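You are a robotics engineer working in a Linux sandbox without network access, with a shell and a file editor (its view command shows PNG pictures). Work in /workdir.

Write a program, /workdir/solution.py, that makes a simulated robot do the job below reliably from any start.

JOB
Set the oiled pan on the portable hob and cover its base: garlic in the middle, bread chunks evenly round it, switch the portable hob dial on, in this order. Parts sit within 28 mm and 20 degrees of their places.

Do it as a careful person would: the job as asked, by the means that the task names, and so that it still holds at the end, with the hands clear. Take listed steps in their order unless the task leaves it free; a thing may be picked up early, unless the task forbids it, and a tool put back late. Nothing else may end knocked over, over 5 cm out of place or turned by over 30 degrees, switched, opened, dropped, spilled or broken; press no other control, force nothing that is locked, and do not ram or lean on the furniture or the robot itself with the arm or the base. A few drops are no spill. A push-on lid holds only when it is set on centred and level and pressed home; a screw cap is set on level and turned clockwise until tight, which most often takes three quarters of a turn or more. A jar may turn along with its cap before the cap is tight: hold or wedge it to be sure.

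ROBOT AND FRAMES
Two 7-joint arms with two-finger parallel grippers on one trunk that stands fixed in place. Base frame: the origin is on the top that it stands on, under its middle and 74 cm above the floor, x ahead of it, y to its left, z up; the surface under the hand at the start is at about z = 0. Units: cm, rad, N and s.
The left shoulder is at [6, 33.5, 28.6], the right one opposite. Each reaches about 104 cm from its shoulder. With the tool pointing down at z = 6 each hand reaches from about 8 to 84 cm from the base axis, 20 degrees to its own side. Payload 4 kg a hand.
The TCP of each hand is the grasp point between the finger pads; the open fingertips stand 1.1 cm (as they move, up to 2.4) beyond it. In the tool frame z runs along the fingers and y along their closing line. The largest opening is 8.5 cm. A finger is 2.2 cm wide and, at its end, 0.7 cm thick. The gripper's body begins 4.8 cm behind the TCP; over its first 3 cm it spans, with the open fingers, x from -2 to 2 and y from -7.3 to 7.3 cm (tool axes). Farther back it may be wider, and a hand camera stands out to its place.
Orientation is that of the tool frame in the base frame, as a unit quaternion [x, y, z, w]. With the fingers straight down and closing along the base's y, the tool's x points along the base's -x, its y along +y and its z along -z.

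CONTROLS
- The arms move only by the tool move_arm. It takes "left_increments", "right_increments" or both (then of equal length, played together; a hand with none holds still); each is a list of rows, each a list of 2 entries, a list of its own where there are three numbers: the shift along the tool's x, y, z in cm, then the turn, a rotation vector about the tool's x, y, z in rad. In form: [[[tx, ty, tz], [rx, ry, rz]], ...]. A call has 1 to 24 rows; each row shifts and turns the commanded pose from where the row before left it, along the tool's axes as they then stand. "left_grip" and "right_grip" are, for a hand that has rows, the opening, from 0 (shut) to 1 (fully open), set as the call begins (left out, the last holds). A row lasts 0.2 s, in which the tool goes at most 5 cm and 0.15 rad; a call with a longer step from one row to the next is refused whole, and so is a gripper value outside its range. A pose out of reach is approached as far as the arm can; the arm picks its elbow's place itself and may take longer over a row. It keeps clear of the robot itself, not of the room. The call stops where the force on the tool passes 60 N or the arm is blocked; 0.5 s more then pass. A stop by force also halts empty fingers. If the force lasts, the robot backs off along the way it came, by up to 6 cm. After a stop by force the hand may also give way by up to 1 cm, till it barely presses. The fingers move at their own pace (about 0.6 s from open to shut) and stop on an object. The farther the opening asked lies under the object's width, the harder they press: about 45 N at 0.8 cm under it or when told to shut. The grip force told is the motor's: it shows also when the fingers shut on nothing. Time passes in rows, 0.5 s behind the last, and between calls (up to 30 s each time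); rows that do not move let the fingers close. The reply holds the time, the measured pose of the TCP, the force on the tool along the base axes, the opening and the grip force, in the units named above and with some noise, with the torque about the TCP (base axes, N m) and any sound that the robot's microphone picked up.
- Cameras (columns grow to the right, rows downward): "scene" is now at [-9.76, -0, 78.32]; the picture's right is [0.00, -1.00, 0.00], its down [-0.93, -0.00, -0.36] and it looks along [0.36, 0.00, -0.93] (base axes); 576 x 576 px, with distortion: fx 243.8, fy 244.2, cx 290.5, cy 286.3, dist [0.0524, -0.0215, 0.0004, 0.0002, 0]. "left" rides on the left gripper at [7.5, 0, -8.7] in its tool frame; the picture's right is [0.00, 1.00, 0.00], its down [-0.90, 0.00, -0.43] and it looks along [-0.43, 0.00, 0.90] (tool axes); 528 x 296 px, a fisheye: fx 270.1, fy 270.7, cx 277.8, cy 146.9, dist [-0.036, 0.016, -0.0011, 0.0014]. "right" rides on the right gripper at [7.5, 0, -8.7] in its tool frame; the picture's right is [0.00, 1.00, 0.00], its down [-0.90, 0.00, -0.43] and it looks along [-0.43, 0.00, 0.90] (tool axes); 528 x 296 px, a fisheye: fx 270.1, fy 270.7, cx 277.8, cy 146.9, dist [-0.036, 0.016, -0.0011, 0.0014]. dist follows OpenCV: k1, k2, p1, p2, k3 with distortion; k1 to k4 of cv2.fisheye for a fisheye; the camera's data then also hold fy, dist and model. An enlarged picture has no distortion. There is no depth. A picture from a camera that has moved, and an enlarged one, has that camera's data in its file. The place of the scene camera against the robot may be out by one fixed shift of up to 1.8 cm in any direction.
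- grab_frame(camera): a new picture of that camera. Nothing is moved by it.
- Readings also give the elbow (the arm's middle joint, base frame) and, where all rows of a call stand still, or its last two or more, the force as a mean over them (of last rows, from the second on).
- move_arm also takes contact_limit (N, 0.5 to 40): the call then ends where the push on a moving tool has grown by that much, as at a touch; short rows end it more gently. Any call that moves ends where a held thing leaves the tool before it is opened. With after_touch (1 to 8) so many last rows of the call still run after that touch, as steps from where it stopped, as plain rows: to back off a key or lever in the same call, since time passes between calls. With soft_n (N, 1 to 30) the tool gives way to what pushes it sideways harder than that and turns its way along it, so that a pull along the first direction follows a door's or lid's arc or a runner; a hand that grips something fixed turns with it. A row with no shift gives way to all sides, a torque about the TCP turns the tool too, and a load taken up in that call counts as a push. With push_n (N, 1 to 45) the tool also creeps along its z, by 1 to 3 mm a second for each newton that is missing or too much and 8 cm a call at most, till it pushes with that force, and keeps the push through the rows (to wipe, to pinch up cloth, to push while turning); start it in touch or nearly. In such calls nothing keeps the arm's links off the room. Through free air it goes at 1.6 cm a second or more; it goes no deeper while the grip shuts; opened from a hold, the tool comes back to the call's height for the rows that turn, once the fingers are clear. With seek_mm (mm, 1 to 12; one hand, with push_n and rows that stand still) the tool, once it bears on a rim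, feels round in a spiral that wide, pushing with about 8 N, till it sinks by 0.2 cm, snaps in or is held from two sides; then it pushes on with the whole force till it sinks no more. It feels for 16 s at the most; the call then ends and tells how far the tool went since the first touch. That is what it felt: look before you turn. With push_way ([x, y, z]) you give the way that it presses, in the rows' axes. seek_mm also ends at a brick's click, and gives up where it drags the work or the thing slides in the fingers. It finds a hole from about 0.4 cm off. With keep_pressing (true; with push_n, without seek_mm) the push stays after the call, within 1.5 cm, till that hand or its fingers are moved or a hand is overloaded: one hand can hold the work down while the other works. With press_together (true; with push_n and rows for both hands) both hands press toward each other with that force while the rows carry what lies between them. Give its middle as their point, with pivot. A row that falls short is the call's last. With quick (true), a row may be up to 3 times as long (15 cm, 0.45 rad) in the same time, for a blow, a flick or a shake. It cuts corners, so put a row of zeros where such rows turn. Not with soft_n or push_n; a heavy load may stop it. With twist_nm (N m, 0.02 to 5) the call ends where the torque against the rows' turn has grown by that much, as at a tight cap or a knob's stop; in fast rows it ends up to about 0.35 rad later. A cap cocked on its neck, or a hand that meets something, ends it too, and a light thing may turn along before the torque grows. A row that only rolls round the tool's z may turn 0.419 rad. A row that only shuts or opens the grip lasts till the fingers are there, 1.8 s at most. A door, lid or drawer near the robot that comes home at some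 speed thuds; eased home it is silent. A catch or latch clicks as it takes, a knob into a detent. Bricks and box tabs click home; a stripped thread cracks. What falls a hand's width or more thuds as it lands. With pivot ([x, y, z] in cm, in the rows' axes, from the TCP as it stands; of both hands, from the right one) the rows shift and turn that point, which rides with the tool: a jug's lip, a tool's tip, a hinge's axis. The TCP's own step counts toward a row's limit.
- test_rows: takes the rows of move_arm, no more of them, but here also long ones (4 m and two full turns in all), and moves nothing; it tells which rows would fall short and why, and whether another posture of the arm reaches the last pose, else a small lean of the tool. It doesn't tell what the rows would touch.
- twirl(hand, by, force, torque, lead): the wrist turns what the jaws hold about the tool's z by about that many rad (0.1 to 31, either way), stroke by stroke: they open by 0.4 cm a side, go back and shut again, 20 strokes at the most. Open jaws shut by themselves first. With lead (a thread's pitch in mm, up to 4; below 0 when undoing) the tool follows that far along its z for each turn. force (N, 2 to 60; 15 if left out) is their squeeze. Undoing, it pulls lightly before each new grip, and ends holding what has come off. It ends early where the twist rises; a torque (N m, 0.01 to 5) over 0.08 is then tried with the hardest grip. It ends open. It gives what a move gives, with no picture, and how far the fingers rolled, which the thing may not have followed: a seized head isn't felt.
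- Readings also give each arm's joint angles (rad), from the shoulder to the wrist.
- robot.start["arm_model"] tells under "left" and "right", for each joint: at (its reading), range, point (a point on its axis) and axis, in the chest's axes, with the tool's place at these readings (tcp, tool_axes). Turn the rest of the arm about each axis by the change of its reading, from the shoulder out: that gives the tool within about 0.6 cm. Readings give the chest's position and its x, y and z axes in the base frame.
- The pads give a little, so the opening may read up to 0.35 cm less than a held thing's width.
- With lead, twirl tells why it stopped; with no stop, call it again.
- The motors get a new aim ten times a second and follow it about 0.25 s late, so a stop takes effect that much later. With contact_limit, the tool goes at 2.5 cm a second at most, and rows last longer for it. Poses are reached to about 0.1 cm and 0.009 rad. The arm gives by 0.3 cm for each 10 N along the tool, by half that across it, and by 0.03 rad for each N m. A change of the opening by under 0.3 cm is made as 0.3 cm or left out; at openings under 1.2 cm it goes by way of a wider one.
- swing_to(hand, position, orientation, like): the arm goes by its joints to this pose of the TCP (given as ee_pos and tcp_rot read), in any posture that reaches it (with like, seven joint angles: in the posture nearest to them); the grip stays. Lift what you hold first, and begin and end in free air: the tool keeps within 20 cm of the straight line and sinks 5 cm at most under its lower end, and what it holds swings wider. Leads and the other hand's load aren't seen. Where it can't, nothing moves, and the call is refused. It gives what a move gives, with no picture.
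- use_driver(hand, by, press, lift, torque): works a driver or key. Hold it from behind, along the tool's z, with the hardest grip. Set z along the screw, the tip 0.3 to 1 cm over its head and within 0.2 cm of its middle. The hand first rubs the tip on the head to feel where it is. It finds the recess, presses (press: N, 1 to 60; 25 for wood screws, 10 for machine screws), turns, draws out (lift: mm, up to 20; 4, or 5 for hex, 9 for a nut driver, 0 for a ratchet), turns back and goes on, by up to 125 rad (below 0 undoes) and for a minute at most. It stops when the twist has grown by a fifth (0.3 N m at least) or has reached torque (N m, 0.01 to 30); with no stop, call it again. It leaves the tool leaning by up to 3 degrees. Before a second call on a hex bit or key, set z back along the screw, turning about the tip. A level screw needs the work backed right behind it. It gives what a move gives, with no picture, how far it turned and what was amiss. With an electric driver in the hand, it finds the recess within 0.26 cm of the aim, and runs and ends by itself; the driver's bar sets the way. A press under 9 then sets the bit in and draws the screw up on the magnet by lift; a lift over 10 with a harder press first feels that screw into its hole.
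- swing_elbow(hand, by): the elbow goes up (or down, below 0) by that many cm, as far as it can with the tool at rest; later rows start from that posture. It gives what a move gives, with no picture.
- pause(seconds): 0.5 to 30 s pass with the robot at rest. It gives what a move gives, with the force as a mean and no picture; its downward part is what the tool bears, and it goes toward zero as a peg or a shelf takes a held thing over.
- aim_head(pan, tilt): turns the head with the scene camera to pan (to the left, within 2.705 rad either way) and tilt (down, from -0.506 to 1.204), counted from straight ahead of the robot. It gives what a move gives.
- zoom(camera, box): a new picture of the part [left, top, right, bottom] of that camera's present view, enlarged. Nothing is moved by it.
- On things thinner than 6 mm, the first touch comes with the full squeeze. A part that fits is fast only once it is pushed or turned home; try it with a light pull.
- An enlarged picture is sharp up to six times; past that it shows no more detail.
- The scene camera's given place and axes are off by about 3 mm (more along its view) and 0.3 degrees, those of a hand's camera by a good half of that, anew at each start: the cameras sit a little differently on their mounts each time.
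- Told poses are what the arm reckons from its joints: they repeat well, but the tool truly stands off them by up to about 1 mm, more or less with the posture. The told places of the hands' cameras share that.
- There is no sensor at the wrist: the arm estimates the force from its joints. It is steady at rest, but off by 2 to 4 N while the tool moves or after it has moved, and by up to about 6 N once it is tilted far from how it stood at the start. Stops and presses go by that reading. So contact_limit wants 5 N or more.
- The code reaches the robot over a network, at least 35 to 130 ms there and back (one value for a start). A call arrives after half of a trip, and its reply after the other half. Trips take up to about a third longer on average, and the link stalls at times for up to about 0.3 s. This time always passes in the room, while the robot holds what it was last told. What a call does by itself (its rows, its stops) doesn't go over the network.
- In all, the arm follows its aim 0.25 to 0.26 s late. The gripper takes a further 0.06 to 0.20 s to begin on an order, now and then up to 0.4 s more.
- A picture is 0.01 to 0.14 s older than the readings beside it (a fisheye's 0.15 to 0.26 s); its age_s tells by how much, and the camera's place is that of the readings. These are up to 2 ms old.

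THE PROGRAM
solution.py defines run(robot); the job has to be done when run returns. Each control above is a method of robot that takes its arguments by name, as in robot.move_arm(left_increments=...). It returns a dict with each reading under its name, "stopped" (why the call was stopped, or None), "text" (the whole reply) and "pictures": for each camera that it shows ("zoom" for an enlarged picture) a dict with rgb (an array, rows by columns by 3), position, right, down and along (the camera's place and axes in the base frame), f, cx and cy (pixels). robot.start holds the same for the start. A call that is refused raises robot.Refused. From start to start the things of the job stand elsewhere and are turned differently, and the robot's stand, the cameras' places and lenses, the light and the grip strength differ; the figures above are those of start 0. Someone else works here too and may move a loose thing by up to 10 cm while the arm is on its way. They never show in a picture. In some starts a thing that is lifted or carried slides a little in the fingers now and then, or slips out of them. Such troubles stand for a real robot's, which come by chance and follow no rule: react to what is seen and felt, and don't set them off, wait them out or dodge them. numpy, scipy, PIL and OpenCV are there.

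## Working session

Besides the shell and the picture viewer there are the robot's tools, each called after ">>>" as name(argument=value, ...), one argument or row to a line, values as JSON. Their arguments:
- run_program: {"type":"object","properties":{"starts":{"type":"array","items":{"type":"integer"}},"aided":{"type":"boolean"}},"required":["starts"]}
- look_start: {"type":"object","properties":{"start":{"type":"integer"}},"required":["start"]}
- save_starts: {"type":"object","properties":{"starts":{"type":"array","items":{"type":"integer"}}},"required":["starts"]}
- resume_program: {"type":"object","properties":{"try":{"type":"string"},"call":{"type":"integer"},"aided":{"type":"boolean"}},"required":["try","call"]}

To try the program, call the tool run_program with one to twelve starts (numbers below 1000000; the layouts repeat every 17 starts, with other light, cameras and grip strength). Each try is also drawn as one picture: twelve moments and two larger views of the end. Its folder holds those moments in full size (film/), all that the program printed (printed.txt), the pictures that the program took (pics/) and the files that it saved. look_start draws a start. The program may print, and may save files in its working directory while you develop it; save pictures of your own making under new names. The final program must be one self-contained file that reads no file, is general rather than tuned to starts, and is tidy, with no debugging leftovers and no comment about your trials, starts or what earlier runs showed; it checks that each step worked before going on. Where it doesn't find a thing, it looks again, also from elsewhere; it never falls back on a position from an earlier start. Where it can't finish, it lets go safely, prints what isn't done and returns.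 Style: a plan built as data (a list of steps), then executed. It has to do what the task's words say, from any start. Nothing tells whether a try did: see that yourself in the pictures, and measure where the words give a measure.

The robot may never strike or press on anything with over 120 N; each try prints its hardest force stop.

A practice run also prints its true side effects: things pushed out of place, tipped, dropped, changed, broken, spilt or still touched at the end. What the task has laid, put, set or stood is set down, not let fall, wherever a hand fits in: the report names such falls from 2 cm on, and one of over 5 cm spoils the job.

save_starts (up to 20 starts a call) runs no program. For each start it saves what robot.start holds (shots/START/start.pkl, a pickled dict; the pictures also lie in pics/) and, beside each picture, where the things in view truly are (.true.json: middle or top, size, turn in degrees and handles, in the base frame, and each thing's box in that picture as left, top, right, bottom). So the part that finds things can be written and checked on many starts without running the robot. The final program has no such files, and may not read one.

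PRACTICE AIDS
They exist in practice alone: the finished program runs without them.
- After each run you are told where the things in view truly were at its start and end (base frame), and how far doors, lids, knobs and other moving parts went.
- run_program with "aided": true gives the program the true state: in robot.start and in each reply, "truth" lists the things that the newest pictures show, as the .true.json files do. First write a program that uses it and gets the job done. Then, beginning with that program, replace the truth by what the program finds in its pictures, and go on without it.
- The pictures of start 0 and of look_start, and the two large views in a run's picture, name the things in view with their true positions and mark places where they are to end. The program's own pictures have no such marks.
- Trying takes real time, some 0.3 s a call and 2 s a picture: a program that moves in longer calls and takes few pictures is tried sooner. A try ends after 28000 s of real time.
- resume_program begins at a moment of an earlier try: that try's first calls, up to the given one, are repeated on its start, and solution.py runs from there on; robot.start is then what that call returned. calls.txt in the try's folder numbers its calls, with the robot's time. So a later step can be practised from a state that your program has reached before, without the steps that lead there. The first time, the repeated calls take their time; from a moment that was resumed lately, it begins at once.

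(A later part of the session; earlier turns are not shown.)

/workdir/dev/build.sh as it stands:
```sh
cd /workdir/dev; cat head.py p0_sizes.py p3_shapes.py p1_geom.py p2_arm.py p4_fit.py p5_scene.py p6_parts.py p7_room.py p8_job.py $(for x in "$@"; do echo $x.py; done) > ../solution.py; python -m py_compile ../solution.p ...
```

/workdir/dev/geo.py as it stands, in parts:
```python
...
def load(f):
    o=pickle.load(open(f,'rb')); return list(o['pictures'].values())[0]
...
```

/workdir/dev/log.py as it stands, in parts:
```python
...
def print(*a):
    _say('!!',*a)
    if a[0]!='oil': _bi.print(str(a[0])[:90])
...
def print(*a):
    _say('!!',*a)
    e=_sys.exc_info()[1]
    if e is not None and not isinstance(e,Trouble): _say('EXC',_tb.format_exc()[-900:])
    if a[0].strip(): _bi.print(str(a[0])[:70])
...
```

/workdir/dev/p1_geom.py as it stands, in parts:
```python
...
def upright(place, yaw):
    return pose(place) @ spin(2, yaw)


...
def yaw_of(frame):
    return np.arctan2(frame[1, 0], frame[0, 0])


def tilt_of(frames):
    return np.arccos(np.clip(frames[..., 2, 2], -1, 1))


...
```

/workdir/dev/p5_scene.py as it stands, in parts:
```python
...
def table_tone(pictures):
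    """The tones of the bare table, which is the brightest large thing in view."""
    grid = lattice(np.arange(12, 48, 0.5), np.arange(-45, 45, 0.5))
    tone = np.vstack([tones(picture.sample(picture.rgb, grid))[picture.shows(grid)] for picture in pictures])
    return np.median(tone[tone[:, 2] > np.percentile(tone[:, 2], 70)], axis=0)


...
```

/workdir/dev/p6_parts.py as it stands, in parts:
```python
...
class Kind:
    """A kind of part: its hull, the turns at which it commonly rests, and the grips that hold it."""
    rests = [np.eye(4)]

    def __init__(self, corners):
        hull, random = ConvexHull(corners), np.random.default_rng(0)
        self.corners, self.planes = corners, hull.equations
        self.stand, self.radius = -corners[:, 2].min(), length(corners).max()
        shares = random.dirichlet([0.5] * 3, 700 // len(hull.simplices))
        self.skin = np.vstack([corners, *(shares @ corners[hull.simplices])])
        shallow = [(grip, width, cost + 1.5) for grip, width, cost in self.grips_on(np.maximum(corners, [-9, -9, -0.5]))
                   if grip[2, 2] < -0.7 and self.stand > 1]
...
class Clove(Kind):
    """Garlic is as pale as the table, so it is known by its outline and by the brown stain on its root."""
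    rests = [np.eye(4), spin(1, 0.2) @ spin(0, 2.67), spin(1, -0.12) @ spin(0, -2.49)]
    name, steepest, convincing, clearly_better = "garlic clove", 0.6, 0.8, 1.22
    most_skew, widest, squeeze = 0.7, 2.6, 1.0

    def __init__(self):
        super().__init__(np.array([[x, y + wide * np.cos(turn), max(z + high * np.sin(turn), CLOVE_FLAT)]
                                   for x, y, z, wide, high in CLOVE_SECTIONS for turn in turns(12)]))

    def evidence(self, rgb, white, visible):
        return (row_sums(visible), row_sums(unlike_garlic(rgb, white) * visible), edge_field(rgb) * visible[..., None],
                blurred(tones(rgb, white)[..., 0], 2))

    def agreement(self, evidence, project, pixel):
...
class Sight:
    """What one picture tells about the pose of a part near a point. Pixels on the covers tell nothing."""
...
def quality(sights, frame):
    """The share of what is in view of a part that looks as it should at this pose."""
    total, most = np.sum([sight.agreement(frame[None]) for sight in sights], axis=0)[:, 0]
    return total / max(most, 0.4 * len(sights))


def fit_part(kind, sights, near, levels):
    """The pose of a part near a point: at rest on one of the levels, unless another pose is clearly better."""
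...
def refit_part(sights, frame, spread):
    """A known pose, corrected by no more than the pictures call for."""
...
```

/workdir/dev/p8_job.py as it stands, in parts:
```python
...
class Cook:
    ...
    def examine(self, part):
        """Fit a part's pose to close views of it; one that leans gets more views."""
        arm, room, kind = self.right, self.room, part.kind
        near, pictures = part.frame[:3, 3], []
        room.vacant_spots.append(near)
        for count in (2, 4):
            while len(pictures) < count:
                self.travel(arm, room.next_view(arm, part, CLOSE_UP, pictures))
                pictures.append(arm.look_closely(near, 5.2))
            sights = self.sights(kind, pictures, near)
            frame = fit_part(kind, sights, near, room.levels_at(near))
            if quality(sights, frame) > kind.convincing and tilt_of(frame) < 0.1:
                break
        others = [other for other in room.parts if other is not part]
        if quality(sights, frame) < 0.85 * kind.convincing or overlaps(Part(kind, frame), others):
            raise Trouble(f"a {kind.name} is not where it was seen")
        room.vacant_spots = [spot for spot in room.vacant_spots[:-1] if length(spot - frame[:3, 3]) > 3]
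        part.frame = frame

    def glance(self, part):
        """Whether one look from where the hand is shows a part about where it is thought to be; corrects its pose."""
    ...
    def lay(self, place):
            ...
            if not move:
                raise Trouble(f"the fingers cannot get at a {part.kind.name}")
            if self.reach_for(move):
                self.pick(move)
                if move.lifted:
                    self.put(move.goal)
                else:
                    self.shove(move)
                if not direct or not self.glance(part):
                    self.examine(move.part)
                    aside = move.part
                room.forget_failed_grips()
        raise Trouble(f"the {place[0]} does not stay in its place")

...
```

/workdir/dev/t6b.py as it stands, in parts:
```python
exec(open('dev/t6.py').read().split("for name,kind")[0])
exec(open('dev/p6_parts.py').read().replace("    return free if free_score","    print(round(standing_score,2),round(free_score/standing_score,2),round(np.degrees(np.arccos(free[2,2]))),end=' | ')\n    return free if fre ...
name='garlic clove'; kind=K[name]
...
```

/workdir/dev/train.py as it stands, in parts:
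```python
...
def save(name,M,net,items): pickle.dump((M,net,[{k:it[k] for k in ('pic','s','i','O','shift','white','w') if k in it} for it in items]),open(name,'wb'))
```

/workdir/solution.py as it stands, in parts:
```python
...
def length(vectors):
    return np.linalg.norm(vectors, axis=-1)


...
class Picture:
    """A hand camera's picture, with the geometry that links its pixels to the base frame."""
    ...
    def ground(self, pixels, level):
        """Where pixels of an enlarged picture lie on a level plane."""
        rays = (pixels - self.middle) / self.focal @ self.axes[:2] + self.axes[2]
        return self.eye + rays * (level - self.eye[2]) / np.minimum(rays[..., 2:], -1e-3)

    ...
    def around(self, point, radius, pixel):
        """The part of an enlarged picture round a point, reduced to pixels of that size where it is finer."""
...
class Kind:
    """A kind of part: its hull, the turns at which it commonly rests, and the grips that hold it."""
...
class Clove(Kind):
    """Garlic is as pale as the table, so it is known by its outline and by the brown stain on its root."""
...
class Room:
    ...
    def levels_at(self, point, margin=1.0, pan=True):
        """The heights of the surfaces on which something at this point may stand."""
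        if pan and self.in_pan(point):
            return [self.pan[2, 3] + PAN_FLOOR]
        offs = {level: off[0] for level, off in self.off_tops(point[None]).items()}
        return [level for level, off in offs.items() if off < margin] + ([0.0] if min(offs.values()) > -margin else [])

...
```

>>> run_program(
  starts=[1062,1065,1066,1067,1068,1069,1070,1071,1072,1073,1074],
)

```text
start 1062: the program ran to its end; ended at 1488 s after 768 calls; force stops 0; side effects: none; picture: runs/078_start1062/film.png
truly, at the start (base frame, cm): oiled pan middle [39.0, 43.9, 3.3], turned 49.0 degrees; garlic clove middle [21.6, -24.3, 0.9], turned 50.0 degrees; bread chunk middle [24.1, -9.3, 3.1], turned -58.0 degrees; bread chunk middle [38.0, -29.2, 1.5], turned 22.0 degrees; bread chunk middle [35.3, -7.5, 3.1], turned -6.0 degrees; bread chunk middle [20.3, -17.0, 1.5], turned 100.0 degrees; bread chunk middle [32.3, -31.3, 1.5], turned 32.0 degrees; bread chunk middle [50.8, -8.5, 1.2], turned -167.0 degrees; bread chunk middle [42.8, -14.9, 3.1], turned 91.0 degrees; bread chunk middle [18.9, 0.7, 1.5], turned 83.0 degrees; portable hob dial middle [23.8, 6.9, 6.3], turned to 0.0 degrees (shut 0.0, open 90.0); leaflet middle [62.4, -16.6, 13.3], turned -90.0 degrees; bread board middle [35.0, -15.1, 0.8], turned -90.0 degrees
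truly, at the end (base frame, cm): oiled pan middle [35.5, 18.8, 8.5], turned -153.0 degrees; garlic clove middle [38.6, 13.2, 6.6], turned -93.0 degrees; bread chunk middle [33.0, 13.6, 7.2], turned 178.0 degrees; bread chunk middle [34.4, 18.1, 7.2], turned 132.0 degrees; bread chunk middle [38.1, 8.0, 7.2], turned -96.0 degrees; bread chunk middle [33.6, 9.0, 7.2], turned -137.0 degrees; bread chunk middle [44.1, 12.6, 7.2], turned -4.0 degrees; bread chunk middle [42.5, 7.9, 7.2], turned -50.0 degrees; bread chunk middle [43.3, 17.0, 7.2], turned 43.0 degrees; bread chunk middle [38.9, 18.7, 7.2], turned 88.0 degrees; portable hob dial middle [23.8, 6.9, 6.3], turned to 90.0 degrees (shut 0.0, open 90.0); bread board middle [35.1, -15.1, 0.8], turned -90.0 degrees
truly, parts that move: portable hob dial turns from 0 (shut) to 90 (open) degrees: 0 at the start, 0 to 90 on the way, 90 at the end
lay a bread chunk in place 4: the fingers found no bread chunk
Done: the pan is on the hob with its base covered, and the hob is on.

start 1065: the program ran to its end; ended at 1106 s after 576 calls; force stops 0; side effects: none; picture: runs/078_start1065/film.png
truly, at the start (base frame, cm): oiled pan middle [32.6, 42.5, 3.3], turned -38.0 degrees; garlic clove middle [42.8, -31.8, 2.5], turned -88.0 degrees; bread chunk middle [28.1, -37.3, 1.5], turned -49.0 degrees; bread chunk middle [19.2, -23.9, 1.5], turned 166.0 degrees; bread chunk middle [35.3, -12.5, 3.1], turned -6.0 degrees; bread chunk middle [46.3, -12.2, 3.1], turned 118.0 degrees; bread chunk middle [34.9, -27.8, 3.1], turned -4.0 degrees; bread chunk middle [27.2, -23.6, 3.1], turned 92.0 degrees; bread chunk middle [42.8, -19.9, 3.1], turned 91.0 degrees; bread chunk middle [20.4, -32.1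, 1.5], turned 158.0 degrees; portable hob dial middle [23.8, 1.9, 6.3], turned to 0.0 degrees (shut 0.0, open 90.0); leaflet middle [62.5, -17.9, 13.3], turned -90.0 degrees; bread board middle [35.0, -20.1, 0.8], turned -90.0 degrees
truly, at the end (base frame, cm): oiled pan middle [35.9, 13.8, 8.5], turned -150.0 degrees; garlic clove middle [39.1, 8.2, 6.6], turned -90.0 degrees; bread chunk middle [44.6, 7.9, 7.2], turned 2.0 degrees; bread chunk middle [39.5, 13.9, 7.2], turned 91.0 degrees; bread chunk middle [34.2, 4.0, 7.2], turned -131.0 degrees; bread chunk middle [43.8, 12.2, 7.2], turned 47.0 degrees; bread chunk middle [33.6, 8.4, 7.2], turned -177.0 degrees; bread chunk middle [39.0, 2.6, 7.2], turned -90.0 degrees; bread chunk middle [43.4, 3.6, 7.2], turned -45.0 degrees; bread chunk middle [34.9, 12.9, 7.2], turned 137.0 degrees; portable hob dial middle [23.8, 1.9, 6.3], turned to 90.0 degrees (shut 0.0, open 90.0); bread board middle [35.0, -20.1, 0.8], turned -90.0 degrees
truly, parts that move: portable hob dial turns from 0 (shut) to 90 (open) degrees: 0 at the start, 0 to 90 on the way, 90 at the end
lay a bread chunk in place 6: the bread chunk has slipped
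Done: the pan is on the hob with its base covered, and the hob is on.

start 1066: the program ran to its end; ended at 1316 s after 720 calls; force stops 0; side effects: none; picture: runs/078_start1066/film.png
truly, at the start (base frame, cm): oiled pan middle [40.8, 47.8, 3.3], turned 31.0 degrees; garlic clove middle [42.7, -21.5, 2.5], turned 31.0 degrees; bread chunk middle [30.0, -30.0, 1.5], turned -147.0 degrees; bread chunk middle [44.8, -30.1, 1.5], turned 85.0 degrees; bread chunk middle [36.9, -8.0, 3.1], turned -6.0 degrees; bread chunk middle [18.6, -2.1, 1.5], turned -64.0 degrees; bread chunk middle [18.2, -16.3, 1.5], turned 172.0 degrees; bread chunk middle [48.4, -2.4, 2.5], turned 161.0 degrees; bread chunk middle [44.3, -15.5, 3.1], turned 90.0 degrees; bread chunk middle [28.6, -21.3, 3.1], turned 86.0 degrees; portable hob dial middle [23.8, 6.9, 6.3], turned to 0.0 degrees (shut 0.0, open 90.0); bread board middle [36.5, -15.6, 0.8], turned -91.0 degrees; leaflet middle [62.4, -16.6, 13.3], turned -90.0 degrees
truly, at the end (base frame, cm): oiled pan middle [35.3, 18.2, 8.5], turned -148.0 degrees; garlic clove middle [38.8, 12.9, 6.6], turned -87.0 degrees; bread chunk middle [34.2, 8.7, 7.2], turned -131.0 degrees; bread chunk middle [38.7, 7.5, 7.2], turned -86.0 degrees; bread chunk middle [43.2, 17.6, 7.2], turned 48.0 degrees; bread chunk middle [34.3, 17.4, 7.2], turned 140.0 degrees; bread chunk middle [38.7, 18.3, 7.2], turned 93.0 degrees; bread chunk middle [43.3, 8.5, 7.2], turned -44.0 degrees; bread chunk middle [33.6, 12.9, 7.2], turned -179.0 degrees; bread chunk middle [44.3, 13.0, 7.2], turned 3.0 degrees; portable hob dial middle [23.8, 6.9, 6.3], turned to 89.9 degrees (shut 0.0, open 90.0); bread board middle [36.5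, -15.6, 0.8], turned -91.0 degrees
truly, parts that move: portable hob dial turns from 0 (shut) to 90 (open) degrees: 0 at the start, 0 to 89.9 on the way, 89.9 at the end
lay a bread chunk in place 1: the fingers found no bread chunk
lay a bread chunk in place 8: the fingers found no bread chunk
Done: the pan is on the hob with its base covered, and the hob is on.

start 1067: the program ran to its end; ended at 1128 s after 586 calls; force stops 0; side effects: none; picture: runs/078_start1067/film.png
truly, at the start (base frame, cm): oiled pan middle [37.6, 40.6, 3.3], turned -142.0 degrees; garlic clove middle [14.2, -5.8, 0.9], turned -72.0 degrees; bread chunk middle [20.6, -15.4, 3.1], turned -178.0 degrees; bread chunk middle [23.4, -37.0, 1.5], turned -10.0 degrees; bread chunk middle [12.7, -22.8, 1.5], turned -176.0 degrees; bread chunk middle [27.4, -18.3, 3.1], turned 21.0 degrees; bread chunk middle [30.3, -25.9, 3.1], turned -8.0 degrees; bread chunk middle [42.2, -7.7, 3.1], turned -170.0 degrees; bread chunk middle [37.3, -36.6, 1.5], turned 117.0 degrees; bread chunk middle [40.4, -25.2, 3.1], turned -148.0 degrees; portable hob dial middle [18.8, 1.9, 6.3], turned to 0.0 degrees (shut 0.0, open 90.0); leaflet middle [57.0, -27.0, 13.3], turned -88.0 degrees; bread board middle [30.8, -18.2, 0.8], turned -93.0 degrees
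truly, at the end (base frame, cm): oiled pan middle [30.3, 14.1, 8.5], turned -151.0 degrees; garlic clove middle [33.4, 8.7, 6.6], turned -94.0 degrees; bread chunk middle [33.8, 14.1, 7.2], turned 89.0 degrees; bread chunk middle [38.5, 8.4, 7.2], turned -4.0 degrees; bread chunk middle [28.5, 4.7, 7.2], turned -135.0 degrees; bread chunk middle [29.2, 13.4, 7.2], turned 136.0 degrees; bread chunk middle [38.2, 13.1, 7.2], turned 42.0 degrees; bread chunk middle [37.6, 3.8, 7.2], turned -48.0 degrees; bread chunk middle [33.1, 3.2, 7.2], turned -92.0 degrees; bread chunk middle [27.9, 9.1, 7.2], turned 176.0 degrees; portable hob dial middle [18.8, 1.9, 6.3], turned to 90.0 degrees (shut 0.0, open 90.0); bread board middle [30.8, -18.2, 0.8], turned -93.0 degrees; leaflet middle [57.0, -27.0, 13.3], turned -88.0 degrees
truly, parts that move: portable hob dial turns from 0 (shut) to 90 (open) degrees: 0 at the start, 0 to 90 on the way, 90 at the end
lay a bread chunk in place 7: the right arm ended 3.2 cm and 0.00 rad short (stopped in row 3 (right hand): the held thing left the tool; the commanded pose is now the measured one)
Done: the pan is on the hob with its base covered, and the hob is on.

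start 1068: the program ran to its end; ended at 872 s after 460 calls; force stops 0; side effects: none; picture: runs/078_start1068/film.png
truly, at the start (base frame, cm): oiled pan middle [38.4, 39.0, 3.3], turned -125.0 degrees; garlic clove middle [47.4, -27.6, 2.5], turned -170.0 degrees; bread chunk middle [38.3, -14.4, 3.1], turned -67.0 degrees; bread chunk middle [33.9, -29.2, 3.1], turned -23.0 degrees; bread chunk middle [17.4, -18.4, 1.5], turned -14.0 degrees; bread chunk middle [27.6, -13.8, 3.1], turned -107.0 degrees; bread chunk middle [27.6, -41.7, 1.5], turned -65.0 degrees; bread chunk middle [49.6, -13.8, 2.1], turned 131.0 degrees; bread chunk middle [44.6, -22.5, 3.1], turned 97.0 degrees; bread chunk middle [18.7, -26.3, 1.5], turned 122.0 degrees; portable hob dial middle [23.8, -3.1, 6.3], turned to 0.0 degrees (shut 0.0, open 90.0); bread board middle [36.9, -23.5, 0.8], turned -83.0 degrees; leaflet middle [62.8, -28.0, 13.3], turned -90.0 degrees
truly, at the end (base frame, cm): oiled pan middle [35.5, 9.1, 8.5], turned -147.0 degrees; garlic clove middle [39.1, 3.7, 6.6], turned -89.0 degrees; bread chunk middle [43.4, 8.2, 7.2], turned 46.0 degrees; bread chunk middle [44.7, 3.9, 7.2], turned 0.0 degrees; bread chunk middle [34.3, 3.7, 7.2], turned -177.0 degrees; bread chunk middle [34.7, -0.7, 7.2], turned -132.0 degrees; bread chunk middle [39.0, 9.4, 7.2], turned 93.0 degrees; bread chunk middle [43.5, -0.8, 7.2], turned -42.0 degrees; bread chunk middle [39.3, -1.1, 7.2], turned -89.0 degrees; bread chunk middle [34.7, 8.3, 7.2], turned 136.0 degrees; portable hob dial middle [23.8, -3.1, 6.3], turned to 90.0 degrees (shut 0.0, open 90.0); bread board middle [36.9, -23.5, 0.8], turned -83.0 degrees
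truly, parts that move: portable hob dial turns from 0 (shut) to 90 (open) degrees: 0 at the start, 0 to 90 on the way, 90 at the end
Done: the pan is on the hob with its base covered, and the hob is on.

start 1069: the program ran to its end; ended at 1143 s after 627 calls; force stops 0; side effects: none; picture: runs/078_start1069/film.png
truly, at the start (base frame, cm): oiled pan middle [34.5, 37.1, 3.3], turned 63.0 degrees; garlic clove middle [28.8, -36.9, 0.9], turned -81.0 degrees; bread chunk middle [18.5, -17.8, 1.5], turned 72.0 degrees; bread chunk middle [18.2, -26.0, 1.5], turned 141.0 degrees; bread chunk middle [35.3, -12.5, 3.1], turned -6.0 degrees; bread chunk middle [25.8, -27.2, 3.1], turned -63.0 degrees; bread chunk middle [34.9, -27.7, 3.1], turned -4.0 degrees; bread chunk middle [47.4, -6.3, 2.0], turned 29.0 degrees; bread chunk middle [42.8, -19.9, 3.1], turned 91.0 degrees; bread chunk middle [42.5, -31.5, 3.1], turned -178.0 degrees; portable hob dial middle [23.8, 1.9, 6.3], turned to 0.0 degrees (shut 0.0, open 90.0); leaflet middle [61.1, -22.7, 13.3], turned -91.0 degrees; bread board middle [35.0, -20.1, 0.8], turned -90.0 degrees
truly, at the end (base frame, cm): oiled pan middle [35.5, 13.7, 8.5], turned -150.0 degrees; garlic clove middle [38.8, 8.3, 6.6], turned -91.0 degrees; bread chunk middle [34.5, 12.9, 7.2], turned 138.0 degrees; bread chunk middle [34.3, 4.0, 7.2], turned -134.0 degrees; bread chunk middle [43.5, 12.8, 7.2], turned 42.0 degrees; bread chunk middle [33.2, 8.4, 7.2], turned 180.0 degrees; bread chunk middle [44.4, 8.1, 7.2], turned 1.0 degrees; bread chunk middle [43.0, 3.5, 7.2], turned -45.0 degrees; bread chunk middle [38.8, 2.8, 7.2], turned -87.0 degrees; bread chunk middle [38.8, 13.8, 7.2],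 turned 88.0 degrees; portable hob dial middle [23.8, 1.9, 6.3], turned to 90.0 degrees (shut 0.0, open 90.0); bread board middle [34.9, -20.3, 0.8], turned -90.0 degrees
truly, parts that move: portable hob dial turns from 0 (shut) to 90 (open) degrees: 0 at the start, 0 to 90 on the way, 90 at the end
lay a bread chunk in place 4: the bread chunk has slipped
Done: the pan is on the hob with its base covered, and the hob is on.

start 1070: the program ran to its end; ended at 1174 s after 606 calls; force stops 0; side effects: none; picture: runs/078_start1070/film.png
truly, at the start (base frame, cm): oiled pan middle [44.6, 39.9, 3.3], turned -19.0 degrees; garlic clove middle [47.1, -9.8, 2.5], turned -170.0 degrees; bread chunk middle [39.0, -37.0, 1.5], turned -43.0 degrees; bread chunk middle [28.2, -23.5, 3.1], turned 169.0 degrees; bread chunk middle [37.3, -10.8, 3.1], turned -3.0 degrees; bread chunk middle [26.7, -35.9, 1.5], turned 12.0 degrees; bread chunk middle [17.7, -17.8, 1.5], turned -66.0 degrees; bread chunk middle [17.8, -5.3, 1.5], turned 151.0 degrees; bread chunk middle [45.2, -17.8, 3.1], turned 93.0 degrees; bread chunk middle [41.1, -28.3, 3.1], turned -19.0 degrees; portable hob dial middle [23.8, 1.9, 6.3], turned to 0.0 degrees (shut 0.0, open 90.0); leaflet middle [61.9, -24.7, 13.3], turned -92.0 degrees; bread board middle [37.4, -18.3, 0.8], turned -87.0 degrees
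truly, at the end (base frame, cm): oiled pan middle [35.4, 13.8, 8.5], turned -150.0 degrees; garlic clove middle [38.8, 8.4, 6.6], turned -92.0 degrees; bread chunk middle [44.3, 8.4, 7.2], turned 1.0 degrees; bread chunk middle [33.2, 8.6, 7.2], turned -177.0 degrees; bread chunk middle [43.2, 12.8, 7.2], turned 44.0 degrees; bread chunk middle [38.9, 13.9, 7.2], turned 89.0 degrees; bread chunk middle [33.9, 4.2, 7.2], turned -137.0 degrees; bread chunk middle [42.9, 3.7, 7.2], turned -43.0 degrees; bread chunk middle [38.7, 3.0, 7.2], turned -91.0 degrees; bread chunk middle [34.5, 13.2, 7.2], turned 134.0 degrees; portable hob dial middle [23.8, 1.9, 6.3], turned to 90.0 degrees (shut 0.0, open 90.0); bread board middle [37.4, -18.3, 0.8], turned -87.0 degrees
truly, parts that move: portable hob dial turns from 0 (shut) to 90 (open) degrees: 0 at the start, 0 to 90 on the way, 90 at the end
lay a bread chunk in place 5: the bread chunk has slipped
lay a bread chunk in place 7: the bread chunk has slipped
Done: the pan is on the hob with its base covered, and the hob is on.

start 1071: the program ran to its end; ended at 2827 s after 1436 calls; force stops 0; side effects: none; picture: runs/078_start1071/film.png
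truly, at the start (base frame, cm): oiled pan middle [47.2, 26.5, 3.3], turned 15.0 degrees; garlic clove middle [43.6, -16.4, 0.9], turned -55.0 degrees; bread chunk middle [27.3, -11.7, 2.3], turned -178.0 degrees; bread chunk middle [29.6, -38.6, 2.4], turned -73.0 degrees; bread chunk middle [13.4, -18.8, 1.5], turned -22.0 degrees; bread chunk middle [22.6, -34.9, 3.1], turned -23.0 degrees; bread chunk middle [39.9, -41.7, 1.5], turned 63.0 degrees; bread chunk middle [15.7, -27.1, 1.5], turned 80.0 degrees; bread chunk middle [37.8, -24.9, 3.1], turned 91.0 degrees; bread chunk middle [40.6, -34.9, 3.1], turned -162.0 degrees; portable hob dial middle [18.8, -3.1, 6.3], turned to 0.0 degrees (shut 0.0, open 90.0); leaflet middle [57.4, -26.6, 13.3], turned -90.0 degrees; bread board middle [30.0, -25.1, 0.8], turned -90.0 degrees
truly, at the end (base frame, cm): oiled pan middle [30.7, 9.5, 8.5], turned -151.0 degrees; garlic clove middle [33.9, 4.0, 6.6], turned -93.0 degrees; bread chunk middle [38.1, -0.6, 7.2], turned -47.0 degrees; bread chunk middle [33.6, -1.7, 7.2], turned -93.0 degrees; bread chunk middle [29.5, -0.3, 7.2], turned -131.0 degrees; bread chunk middle [29.7, 8.7, 7.2], turned 131.0 degrees; bread chunk middle [34.3, 9.4, 7.2], turned 88.0 degrees; bread chunk middle [38.5, 8.2, 7.2], turned 44.0 degrees; bread chunk middle [39.5, 3.7, 7.2], turned -3.0 degrees; bread chunk middle [28.3, 4.5, 7.2], turned 177.0 degrees; portable hob dial middle [18.8, -3.1, 6.3], turned to 90.0 degrees (shut 0.0, open 90.0); bread board middle [30.0, -25.5, 0.8], turned -89.0 degrees
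truly, parts that move: portable hob dial turns from 0 (shut) to 90 (open) degrees: 0 at the start, 0 to 90 on the way, 90 at the end
lay a garlic clove in place 0: the fingers found no garlic clove
lay a garlic clove in place 0: the garlic clove has slipped
lay a bread chunk in place 4: the right arm ended 37.8 cm and 0.61 rad short (stopped in row 1 (right hand): the held thing left the tool; the commanded pose is now the measured one)
lay a bread chunk in place 6: the right arm ended 18.5 cm and 2.03 rad short (stopped in row 17 (right hand): the held thing left the tool; the commanded pose is now the measured one)
lay a bread chunk in place 7: the bread chunk has slipped
lay a bread chunk in place 8: the bread chunk has slipped
lay a bread chunk in place 8: the bread chunk has slipped
Done: the pan is on the hob with its base covered, and the hob is on.

start 1072: the program ran to its end; ended at 1054 s after 608 calls; force stops 0; side effects: none; picture: runs/078_start1072/film.png
truly, at the start (base frame, cm): oiled pan middle [34.7, 34.1, 3.3], turned -70.0 degrees; garlic clove middle [44.0, -13.5, 2.5], turned -6.0 degrees; bread chunk middle [33.0, -20.5, 3.1], turned -23.0 degrees; bread chunk middle [19.0, -12.6, 1.5], turned 0.0 degrees; bread chunk middle [35.6, -12.4, 3.1], turned -6.0 degrees; bread chunk middle [21.5, -34.0, 1.5], turned -66.0 degrees; bread chunk middle [32.2, -36.7, 1.5], turned 136.0 degrees; bread chunk middle [21.0, -19.4, 1.5], turned -107.0 degrees; bread chunk middle [43.1, -19.8, 3.1], turned 91.0 degrees; bread chunk middle [40.5, -34.7, 1.5], turned -66.0 degrees; portable hob dial middle [23.8, 1.9, 6.3], turned to 0.0 degrees (shut 0.0, open 90.0); leaflet middle [59.6, -26.4, 13.3], turned -88.0 degrees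; bread board middle [35.3, -20.0, 0.8], turned -90.0 degrees
truly, at the end (base frame, cm): oiled pan middle [35.5, 14.1, 8.5], turned -149.0 degrees; garlic clove middle [38.7, 8.5, 6.6], turned -90.0 degrees; bread chunk middle [33.4, 8.6, 7.2], turned 178.0 degrees; bread chunk middle [38.7, 3.5, 7.2], turned -87.0 degrees; bread chunk middle [43.5, 13.0, 7.2], turned 47.0 degrees; bread chunk middle [34.2, 4.2, 7.2], turned -133.0 degrees; bread chunk middle [44.4, 8.4, 7.2], turned 2.0 degrees; bread chunk middle [42.9, 3.8, 7.2], turned -43.0 degrees; bread chunk middle [34.5, 13.2, 7.2], turned 135.0 degrees; bread chunk middle [39.0, 14.1, 7.2], turned 89.0 degrees; portable hob dial middle [23.8, 1.9, 6.3], turned to 90.0 degrees (shut 0.0, open 90.0); bread board middle [35.3, -20.0, 0.8], turned -90.0 degrees
truly, parts that move: portable hob dial turns from 0 (shut) to 90 (open) degrees: 0 at the start, 0 to 90 on the way, 90 at the end
lay a bread chunk in place 1: a bread chunk is not where it was seen
lay a bread chunk in place 1: the bread chunk has slipped
Done: the pan is on the hob with its base covered, and the hob is on.

start 1073: the program ran to its end; ended at 1142 s after 596 calls; force stops 0; side effects: none; picture: runs/078_start1073/film.png
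truly, at the start (base frame, cm): oiled pan middle [32.2, 36.4, 3.3], turned -73.0 degrees; garlic clove middle [33.0, -24.1, 2.5], turned -78.0 degrees; bread chunk middle [23.8, -24.9, 3.1], turned 137.0 degrees; bread chunk middle [22.1, -32.8, 2.3], turned -168.0 degrees; bread chunk middle [35.2, -15.0, 3.1], turned -3.0 degrees; bread chunk middle [44.2, -36.6, 1.5], turned 25.0 degrees; bread chunk middle [35.6, -30.2, 3.1], turned -1.0 degrees; bread chunk middle [42.2, -7.8, 2.1], turned -45.0 degrees; bread chunk middle [18.0, -11.6, 1.5], turned 170.0 degrees; bread chunk middle [26.5, -14.7, 3.1], turned 2.0 degrees; portable hob dial middle [23.8, 1.9, 6.3], turned to 0.0 degrees (shut 0.0, open 90.0); leaflet middle [61.9, -19.5, 13.3], turned -89.0 degrees; bread board middle [35.3, -22.6, 0.8], turned -87.0 degrees
truly, at the end (base frame, cm): oiled pan middle [35.3, 13.9, 8.5], turned -150.0 degrees; garlic clove middle [38.8, 8.4, 6.6], turned -90.0 degrees; bread chunk middle [34.4, 13.0, 7.2], turned 137.0 degrees; bread chunk middle [43.1, 3.8, 7.2], turned -44.0 degrees; bread chunk middle [33.2, 8.5, 7.2], turned 179.0 degrees; bread chunk middle [44.2, 8.4, 7.2], turned -1.0 degrees; bread chunk middle [38.9, 14.0, 7.2], turned 92.0 degrees; bread chunk middle [34.1, 4.1, 7.2], turned -134.0 degrees; bread chunk middle [38.7, 2.8, 7.2], turned -86.0 degrees; bread chunk middle [43.2, 12.7, 7.2], turned 46.0 degrees; portable hob dial middle [23.8, 1.9, 6.3], turned to 90.0 degrees (shut 0.0, open 90.0); bread board middle [35.3, -22.6, 0.8], turned -87.0 degrees
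truly, parts that move: portable hob dial turns from 0 (shut) to 90 (open) degrees: 0 at the start, 0 to 90 on the way, 90 at the end
lay a bread chunk in place 5: the bread chunk has slipped
Done: the pan is on the hob with its base covered, and the hob is on.

start 1074: the program ran to its end; ended at 1267 s after 703 calls; force stops 0; side effects: none; picture: runs/078_start1074/film.png
truly, at the start (base frame, cm): oiled pan middle [34.5, 46.7, 3.3], turned -133.0 degrees; garlic clove middle [23.1, -1.2, 0.8], turned 176.0 degrees; bread chunk middle [39.8, -30.7, 1.5], turned -115.0 degrees; bread chunk middle [24.1, -22.1, 3.1], turned 164.0 degrees; bread chunk middle [35.3, -7.5, 3.1], turned -6.0 degrees; bread chunk middle [49.6, -8.0, 2.0], turned 6.0 degrees; bread chunk middle [34.9, -22.8, 3.1], turned -4.0 degrees; bread chunk middle [19.1, -9.7, 1.5], turned -107.0 degrees; bread chunk middle [42.8, -14.9, 3.1], turned 91.0 degrees; bread chunk middle [32.1, -29.5, 1.5], turned -66.0 degrees; portable hob dial middle [23.8, 6.9, 6.3], turned to 0.0 degrees (shut 0.0, open 90.0); leaflet middle [62.4, -16.6, 13.3], turned -90.0 degrees; bread board middle [35.0, -15.1, 0.8], turned -90.0 degrees
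truly, at the end (base frame, cm): oiled pan middle [35.5, 19.2, 8.5], turned -151.0 degrees; garlic clove middle [38.9, 13.9, 6.5], turned 87.0 degrees; bread chunk middle [34.7, 18.6, 7.2], turned 132.0 degrees; bread chunk middle [33.2, 13.9, 7.2], turned -179.0 degrees; bread chunk middle [43.5, 17.9, 7.2], turned 46.0 degrees; bread chunk middle [44.3, 13.2, 7.2], turned -4.0 degrees; bread chunk middle [39.1, 18.6, 7.2], turned 88.0 degrees; bread chunk middle [38.5, 8.0, 7.2], turned -96.0 degrees; bread chunk middle [33.8, 9.6, 7.2], turned -136.0 degrees; bread chunk middle [42.8, 8.7, 7.2], turned -48.0 degrees; portable hob dial middle [23.8, 6.9, 6.3], turned to 90.0 degrees (shut 0.0, open 90.0); bread board middle [35.0, -15.1, 0.8], turned -90.0 degrees
truly, parts that move: portable hob dial turns from 0 (shut) to 90 (open) degrees: 0 at the start, 0 to 90 on the way, 90 at the end
lay a bread chunk in place 1: the bread chunk has slipped
lay a bread chunk in place 5: the bread chunk has slipped
lay a bread chunk in place 7: the bread chunk has slipped
Done: the pan is on the hob with its base covered, and the hob is on.
```

View /workdir/runs/078_start1074/film.png

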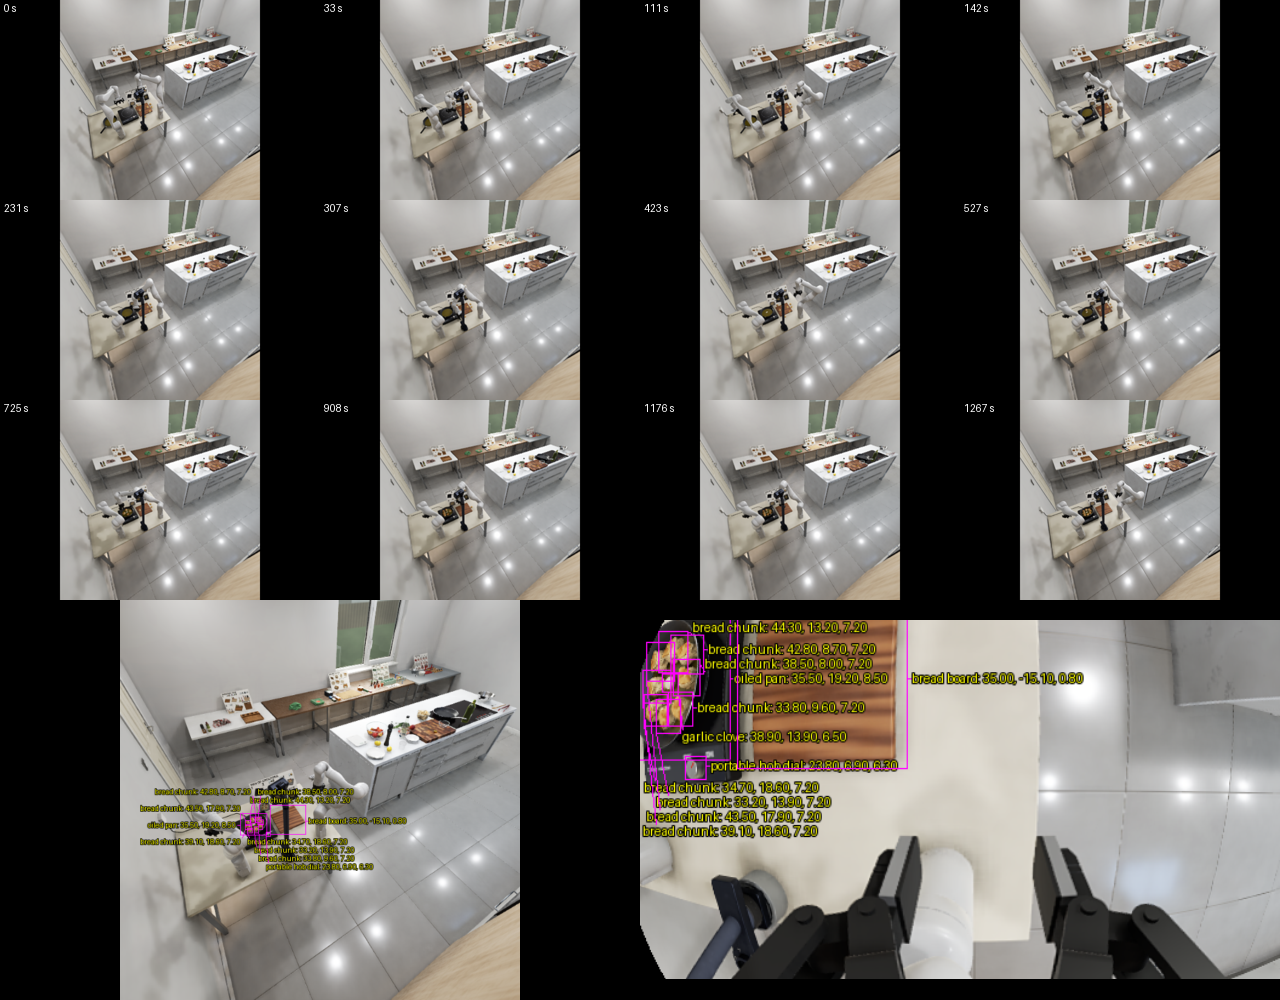

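```bash
cd /workdir && rm -f dev/v.png && cat > dev/g1.py <<'EOF'
import sys, pickle, json, importlib.util, cv2, glob
import numpy as np
from PIL import Image
spec = importlib.util.spec_from_file_location('s', '/workdir/solution.py'); S = importlib.util.module_from_spec(spec); sys.modules['s'] = S; spec.loader.exec_module(S)
S.Kind.grips_on = lambda s, c: [(np.eye(4), 1, 1)]
G = S.Clove()
def pic(run, n):
    d = json.load(open(f'/workdir/runs/{run}/pics/{n}.json')); d['rgb'] = np.array(Image.open(f'/workdir/runs/{run}/pics/{n}.png').convert('RGB')); return S.Picture(d)
def sheet(ims, cols, size=250):
    ims = [cv2.resize(i, (size, size), interpolation=cv2.INTER_CUBIC) for i in ims]; ims += [ims[0] * 0] * (-len(ims) % cols)
    Image.fromarray(np.vstack([np.hstack(ims[i:i + cols]) for i in range(0, len(ims), cols)])).save('/workdir/dev/v.png')
EOF
python - <<'EOF'
exec(open('/workdir/dev/g1.py').read())
R='078_start1074'
ims=[pic(R,n+'_zoom').around(np.array(p),3.0,0.01).rgb for ns,p in ((('076','078','083','087','091'),(23.1,-1.2,.8)),(('115','118','120','123','128'),(17.3,-1.3,.8)),(('152','209','212'),(38.9,13.9,6.5))) for n in ns]
R='077_start1057'
for f in sorted(glob.glob(f'runs/{R}/pics/*_zoom.json'),key=lambda f:int(f.split('/')[-1].split('_')[0])):
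    p=pic(R,f.split('/')[-1][:-5]); g=p.ground(np.array(p.rgb.shape[1::-1])/2,6.6)
    if p.focal[0]>900 and np.hypot(*(g[:2]-(38.7,14)))<1.5 and len(ims)<15: ims.append(p.around(np.array([38.7,14,6.6]),3,.01).rgb); print(f)
sheet(ims,5)
EOF
```

```text
runs/077_start1057/pics/374_zoom.json
```

View /workdir/dev/v.png

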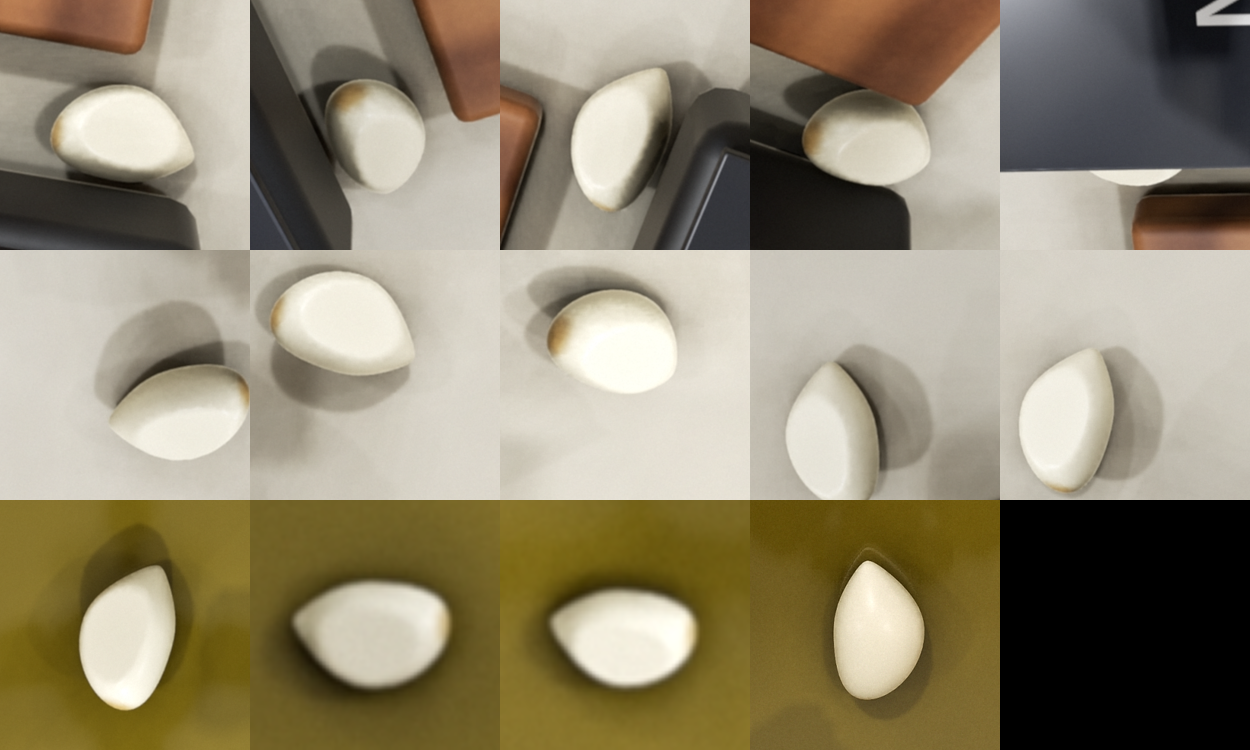

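```bash
cd /workdir && python - <<'EOF'
exec(open('/workdir/dev/g1.py').read())
R='078_start1074'
w=S.table_tone([pic(R,n+'_right') for n in ('025','028','033','036')])
def f(F): return f"{F[:3,3].round(2)} y{np.degrees(S.yaw_of(F)):.0f} t{np.degrees(S.tilt_of(F)):.0f}"
P=[pic(R,n+'_zoom') for n in ('115','118','120','123')]
for n in (2,4):
    near=np.array([17.3,-1.3,.9])
    for k in range(3):
        s=[S.Sight(G,p,w,near) for p in P[:n]]; F=S.fit_part(G,s,near,[0.]); print(n,k,f(F),round(S.quality(s,F),3)); near=F[:3,3]
print('in pan')
for names in (['152'],['209','212']):
    near=np.array([38.9,13.7,6.6]); s=[S.Sight(G,pic(R,n+'_zoom'),w,near) for n in names]
    F=S.refit_part(s,S.upright(near,-np.pi/2),[.2,.2,0,0,0,.12]); print(names,'refit',f(F),round(S.quality(s,F),3))
    F=S.fit_part(G,s,near,[6.6-G.stand]); print(names,'fresh',f(F),round(S.quality(s,F),3))
EOF
```

```text
2 0 [17.94 -1.07  0.85] y-143 t0 0.639
2 1 [18.53 -2.2   1.36] y-170 t163 1.019
2 2 [18.52 -2.29  1.41] y-173 t150 1.042
4 0 [18.48 -2.32  1.4 ] y-5 t29 0.822
4 1 [18.61 -2.29  1.08] y-173 t151 0.91
4 2 [18.6  -2.29  1.07] y-174 t151 0.908
in pan
['152'] refit [38.94 13.45  6.6 ] y-88 t0 1.088
['152'] fresh [39.01 13.71  6.64] y87 t151 1.332
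['209', '212'] refit [38.7  13.87  6.6 ] y-86 t0 1.081
['209', '212'] fresh [38.75 13.99  6.66] y87 t151 1.287
```

```bash
cd /workdir && python - <<'EOF'
def sub(f, a, b):
    s = open(f).read(); assert s.count(a) == 1, (f, a, s.count(a)); open(f, 'w').write(s.replace(a, b))
sub('dev/p8_job.py', '''        """Fit a part's pose to close views of it; one that leans gets more views."""''',
 '''        """Fit a part's pose to close views of it. One found off its place is fitted anew; one that leans gets more views."""''')
sub('dev/p8_job.py', '''            frame = fit_part(kind, sights, near, room.levels_at(near))
            if quality(sights, frame) > kind.convincing and''', '''            frame = fit_part(kind, sights, near, room.levels_at(near))
            if length(frame[:3, 3] - near) > 0.5:
                frame = fit_part(kind, sights, frame[:3, 3], room.levels_at(frame[:3, 3]))
            if quality(sights, frame) > kind.convincing and''')
sub('dev/p8_job.py', '''if not direct or not self.glance(part):''', '''if not direct or part.kind.deceptive or not self.glance(part):''')
sub('dev/p6_parts.py', '''    rests = [np.eye(4)]
''', '''    rests, deceptive = [np.eye(4)], False
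''')
sub('dev/p6_parts.py', '''    most_skew, widest, squeeze = 0.7, 2.6, 1.0
''', '''    most_skew, widest, squeeze = 0.7, 2.6, 1.0
    deceptive = True  # at a glance, a clove on its back passes for one that is turned end for end
''')
EOF
sh dev/build.sh; awk 'length>125' solution.py; cat dev/lib.py | head -20 | cut -c1-220; ls runs/011_start*/ | head -30 | tr '\n' ' '; ls -d runs/011_start* runs/012_start* | wc -l; head -c 1200 dev/t6.py
```

```text
1882 ../solution.py
import pickle,glob,sys,os
exec(open('/workdir/dev/head.py').read()); exec(open('/workdir/dev/p1_geom.py').read())
sys.path.insert(0,'/workdir/dev')
from mont import mont
RUN={int(d.split('start')[1]):d for d in glob.glob('/workdir/runs/01[12]_start*')}
def pic(f):
    o=pickle.load(open(f,'rb'))
    return Picture(list(o['pictures'].values())[0] if 'pictures' in o else o)
def truth(s): return pickle.load(open(RUN[s]+'/truth.pkl','rb'))
def show(ims,cols,size,out='/workdir/dev/v.png'):
    mont([np.ascontiguousarray(i[...,::-1]) if i.ndim==3 else np.dstack([i]*3) for i in ims],cols,size,out)
def logs(rgb):
    L=np.log(rgb.astype(np.float32)+8); return np.dstack([L[...,0]-L[...,1],L[...,1]-L[...,2],L[...,1]])
_W={}
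def white(s,side='right'):
    if (s,side) not in _W:
        g=np.stack(np.meshgrid(np.arange(12,48,.5),np.arange(-45,45,.5),[0.]),-1)[:,:,0]; v=[]
        for f in glob.glob(RUN[s]+f'/s_{side}*.pkl'):
            p=pic(f); x=logs(p.sample(p.rgb,g)).reshape(-1,3); v.append(x[x[:,2]>np.percentile(x[:,2],75)])
        _W[s,side]=np.median(np.vstack(v),0)
runs/011_start0/: calls.txt film.png printed.txt s_left_22_14.pkl s_left_24_40.pkl s_left_42_14.pkl s_left_42_40.pkl s_right_22_-12.pkl s_right_24_-36.pkl s_right_42_-12.pkl s_right_42_-36.pkl solution.py truth.pkl z_1_0.pkl z_1_1.pkl z_1_2.pkl z_2_0.pkl z_2_1.pkl z_2_2.pkl z_3_0.pkl z_3_1.pkl z_3_2.pkl z_6_0.pkl z_6_1.pkl z_6_2.pkl z_7_0.pkl z_7_2.pkl z_8_0.pkl z_8_1.pkl 17
exec(open('dev/lib.py').read())
for n in ('p0_sizes','p3_shapes','p2_arm','p4_fit','p5_scene','p6_parts'): exec(open(f'dev/{n}.py').read())
import time
t0=time.time(); K={'bread chunk':Chunk(),'garlic clove':Clove()}; print([len(k.grips) for k in K.values()],time.time()-t0)
M,_,items=pickle.load(open('dev/state3.pkl','rb')); sh={s:np.mean([it['shift'] for it in items if it['s']==s],0) for s in range(17)}
rs=np.random.RandomState(0)
for name,kind in K.items():
    E=[]
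    for s,i,t,fs in zooms(name):
        near=t['centre']+rs.normal(0,.3,3); H=hob_of(s); cover=H+lattice(np.linspace(-17.5,12.5,7),np.linspace(-13,13,7)).reshape(-1,3)+5.2*UP; S=[]
        for f in (fs[:2] if t['tilt']<60 else fs[-3:]):
            p=pic(f); p.middle=p.middle+sh[s]*p.focal[0]/25; S.append(Sight(kind,p,white(s),near,[cover]))
        t0=time.time(); O=fit_part(kind,S,near,[0,1.6]); q=quality(S,O)
        e=[length(O[:3,3]-t['centre']),np.degrees(abs(wrapped(yaw_of(O)-np.radians(t['yaw'])))),abs(np.degrees(np.arccos(min(1,O[2,2])))-t['tilt']),q,time.time()-t0]; E.append(e)
        if e[0]>.35 or e[1]>6 or e[2]>6 or q<kind.convincing+.1: print(s,i,len(S),t['tilt'],np.round(e,2))
    print(name,len(E),np
```

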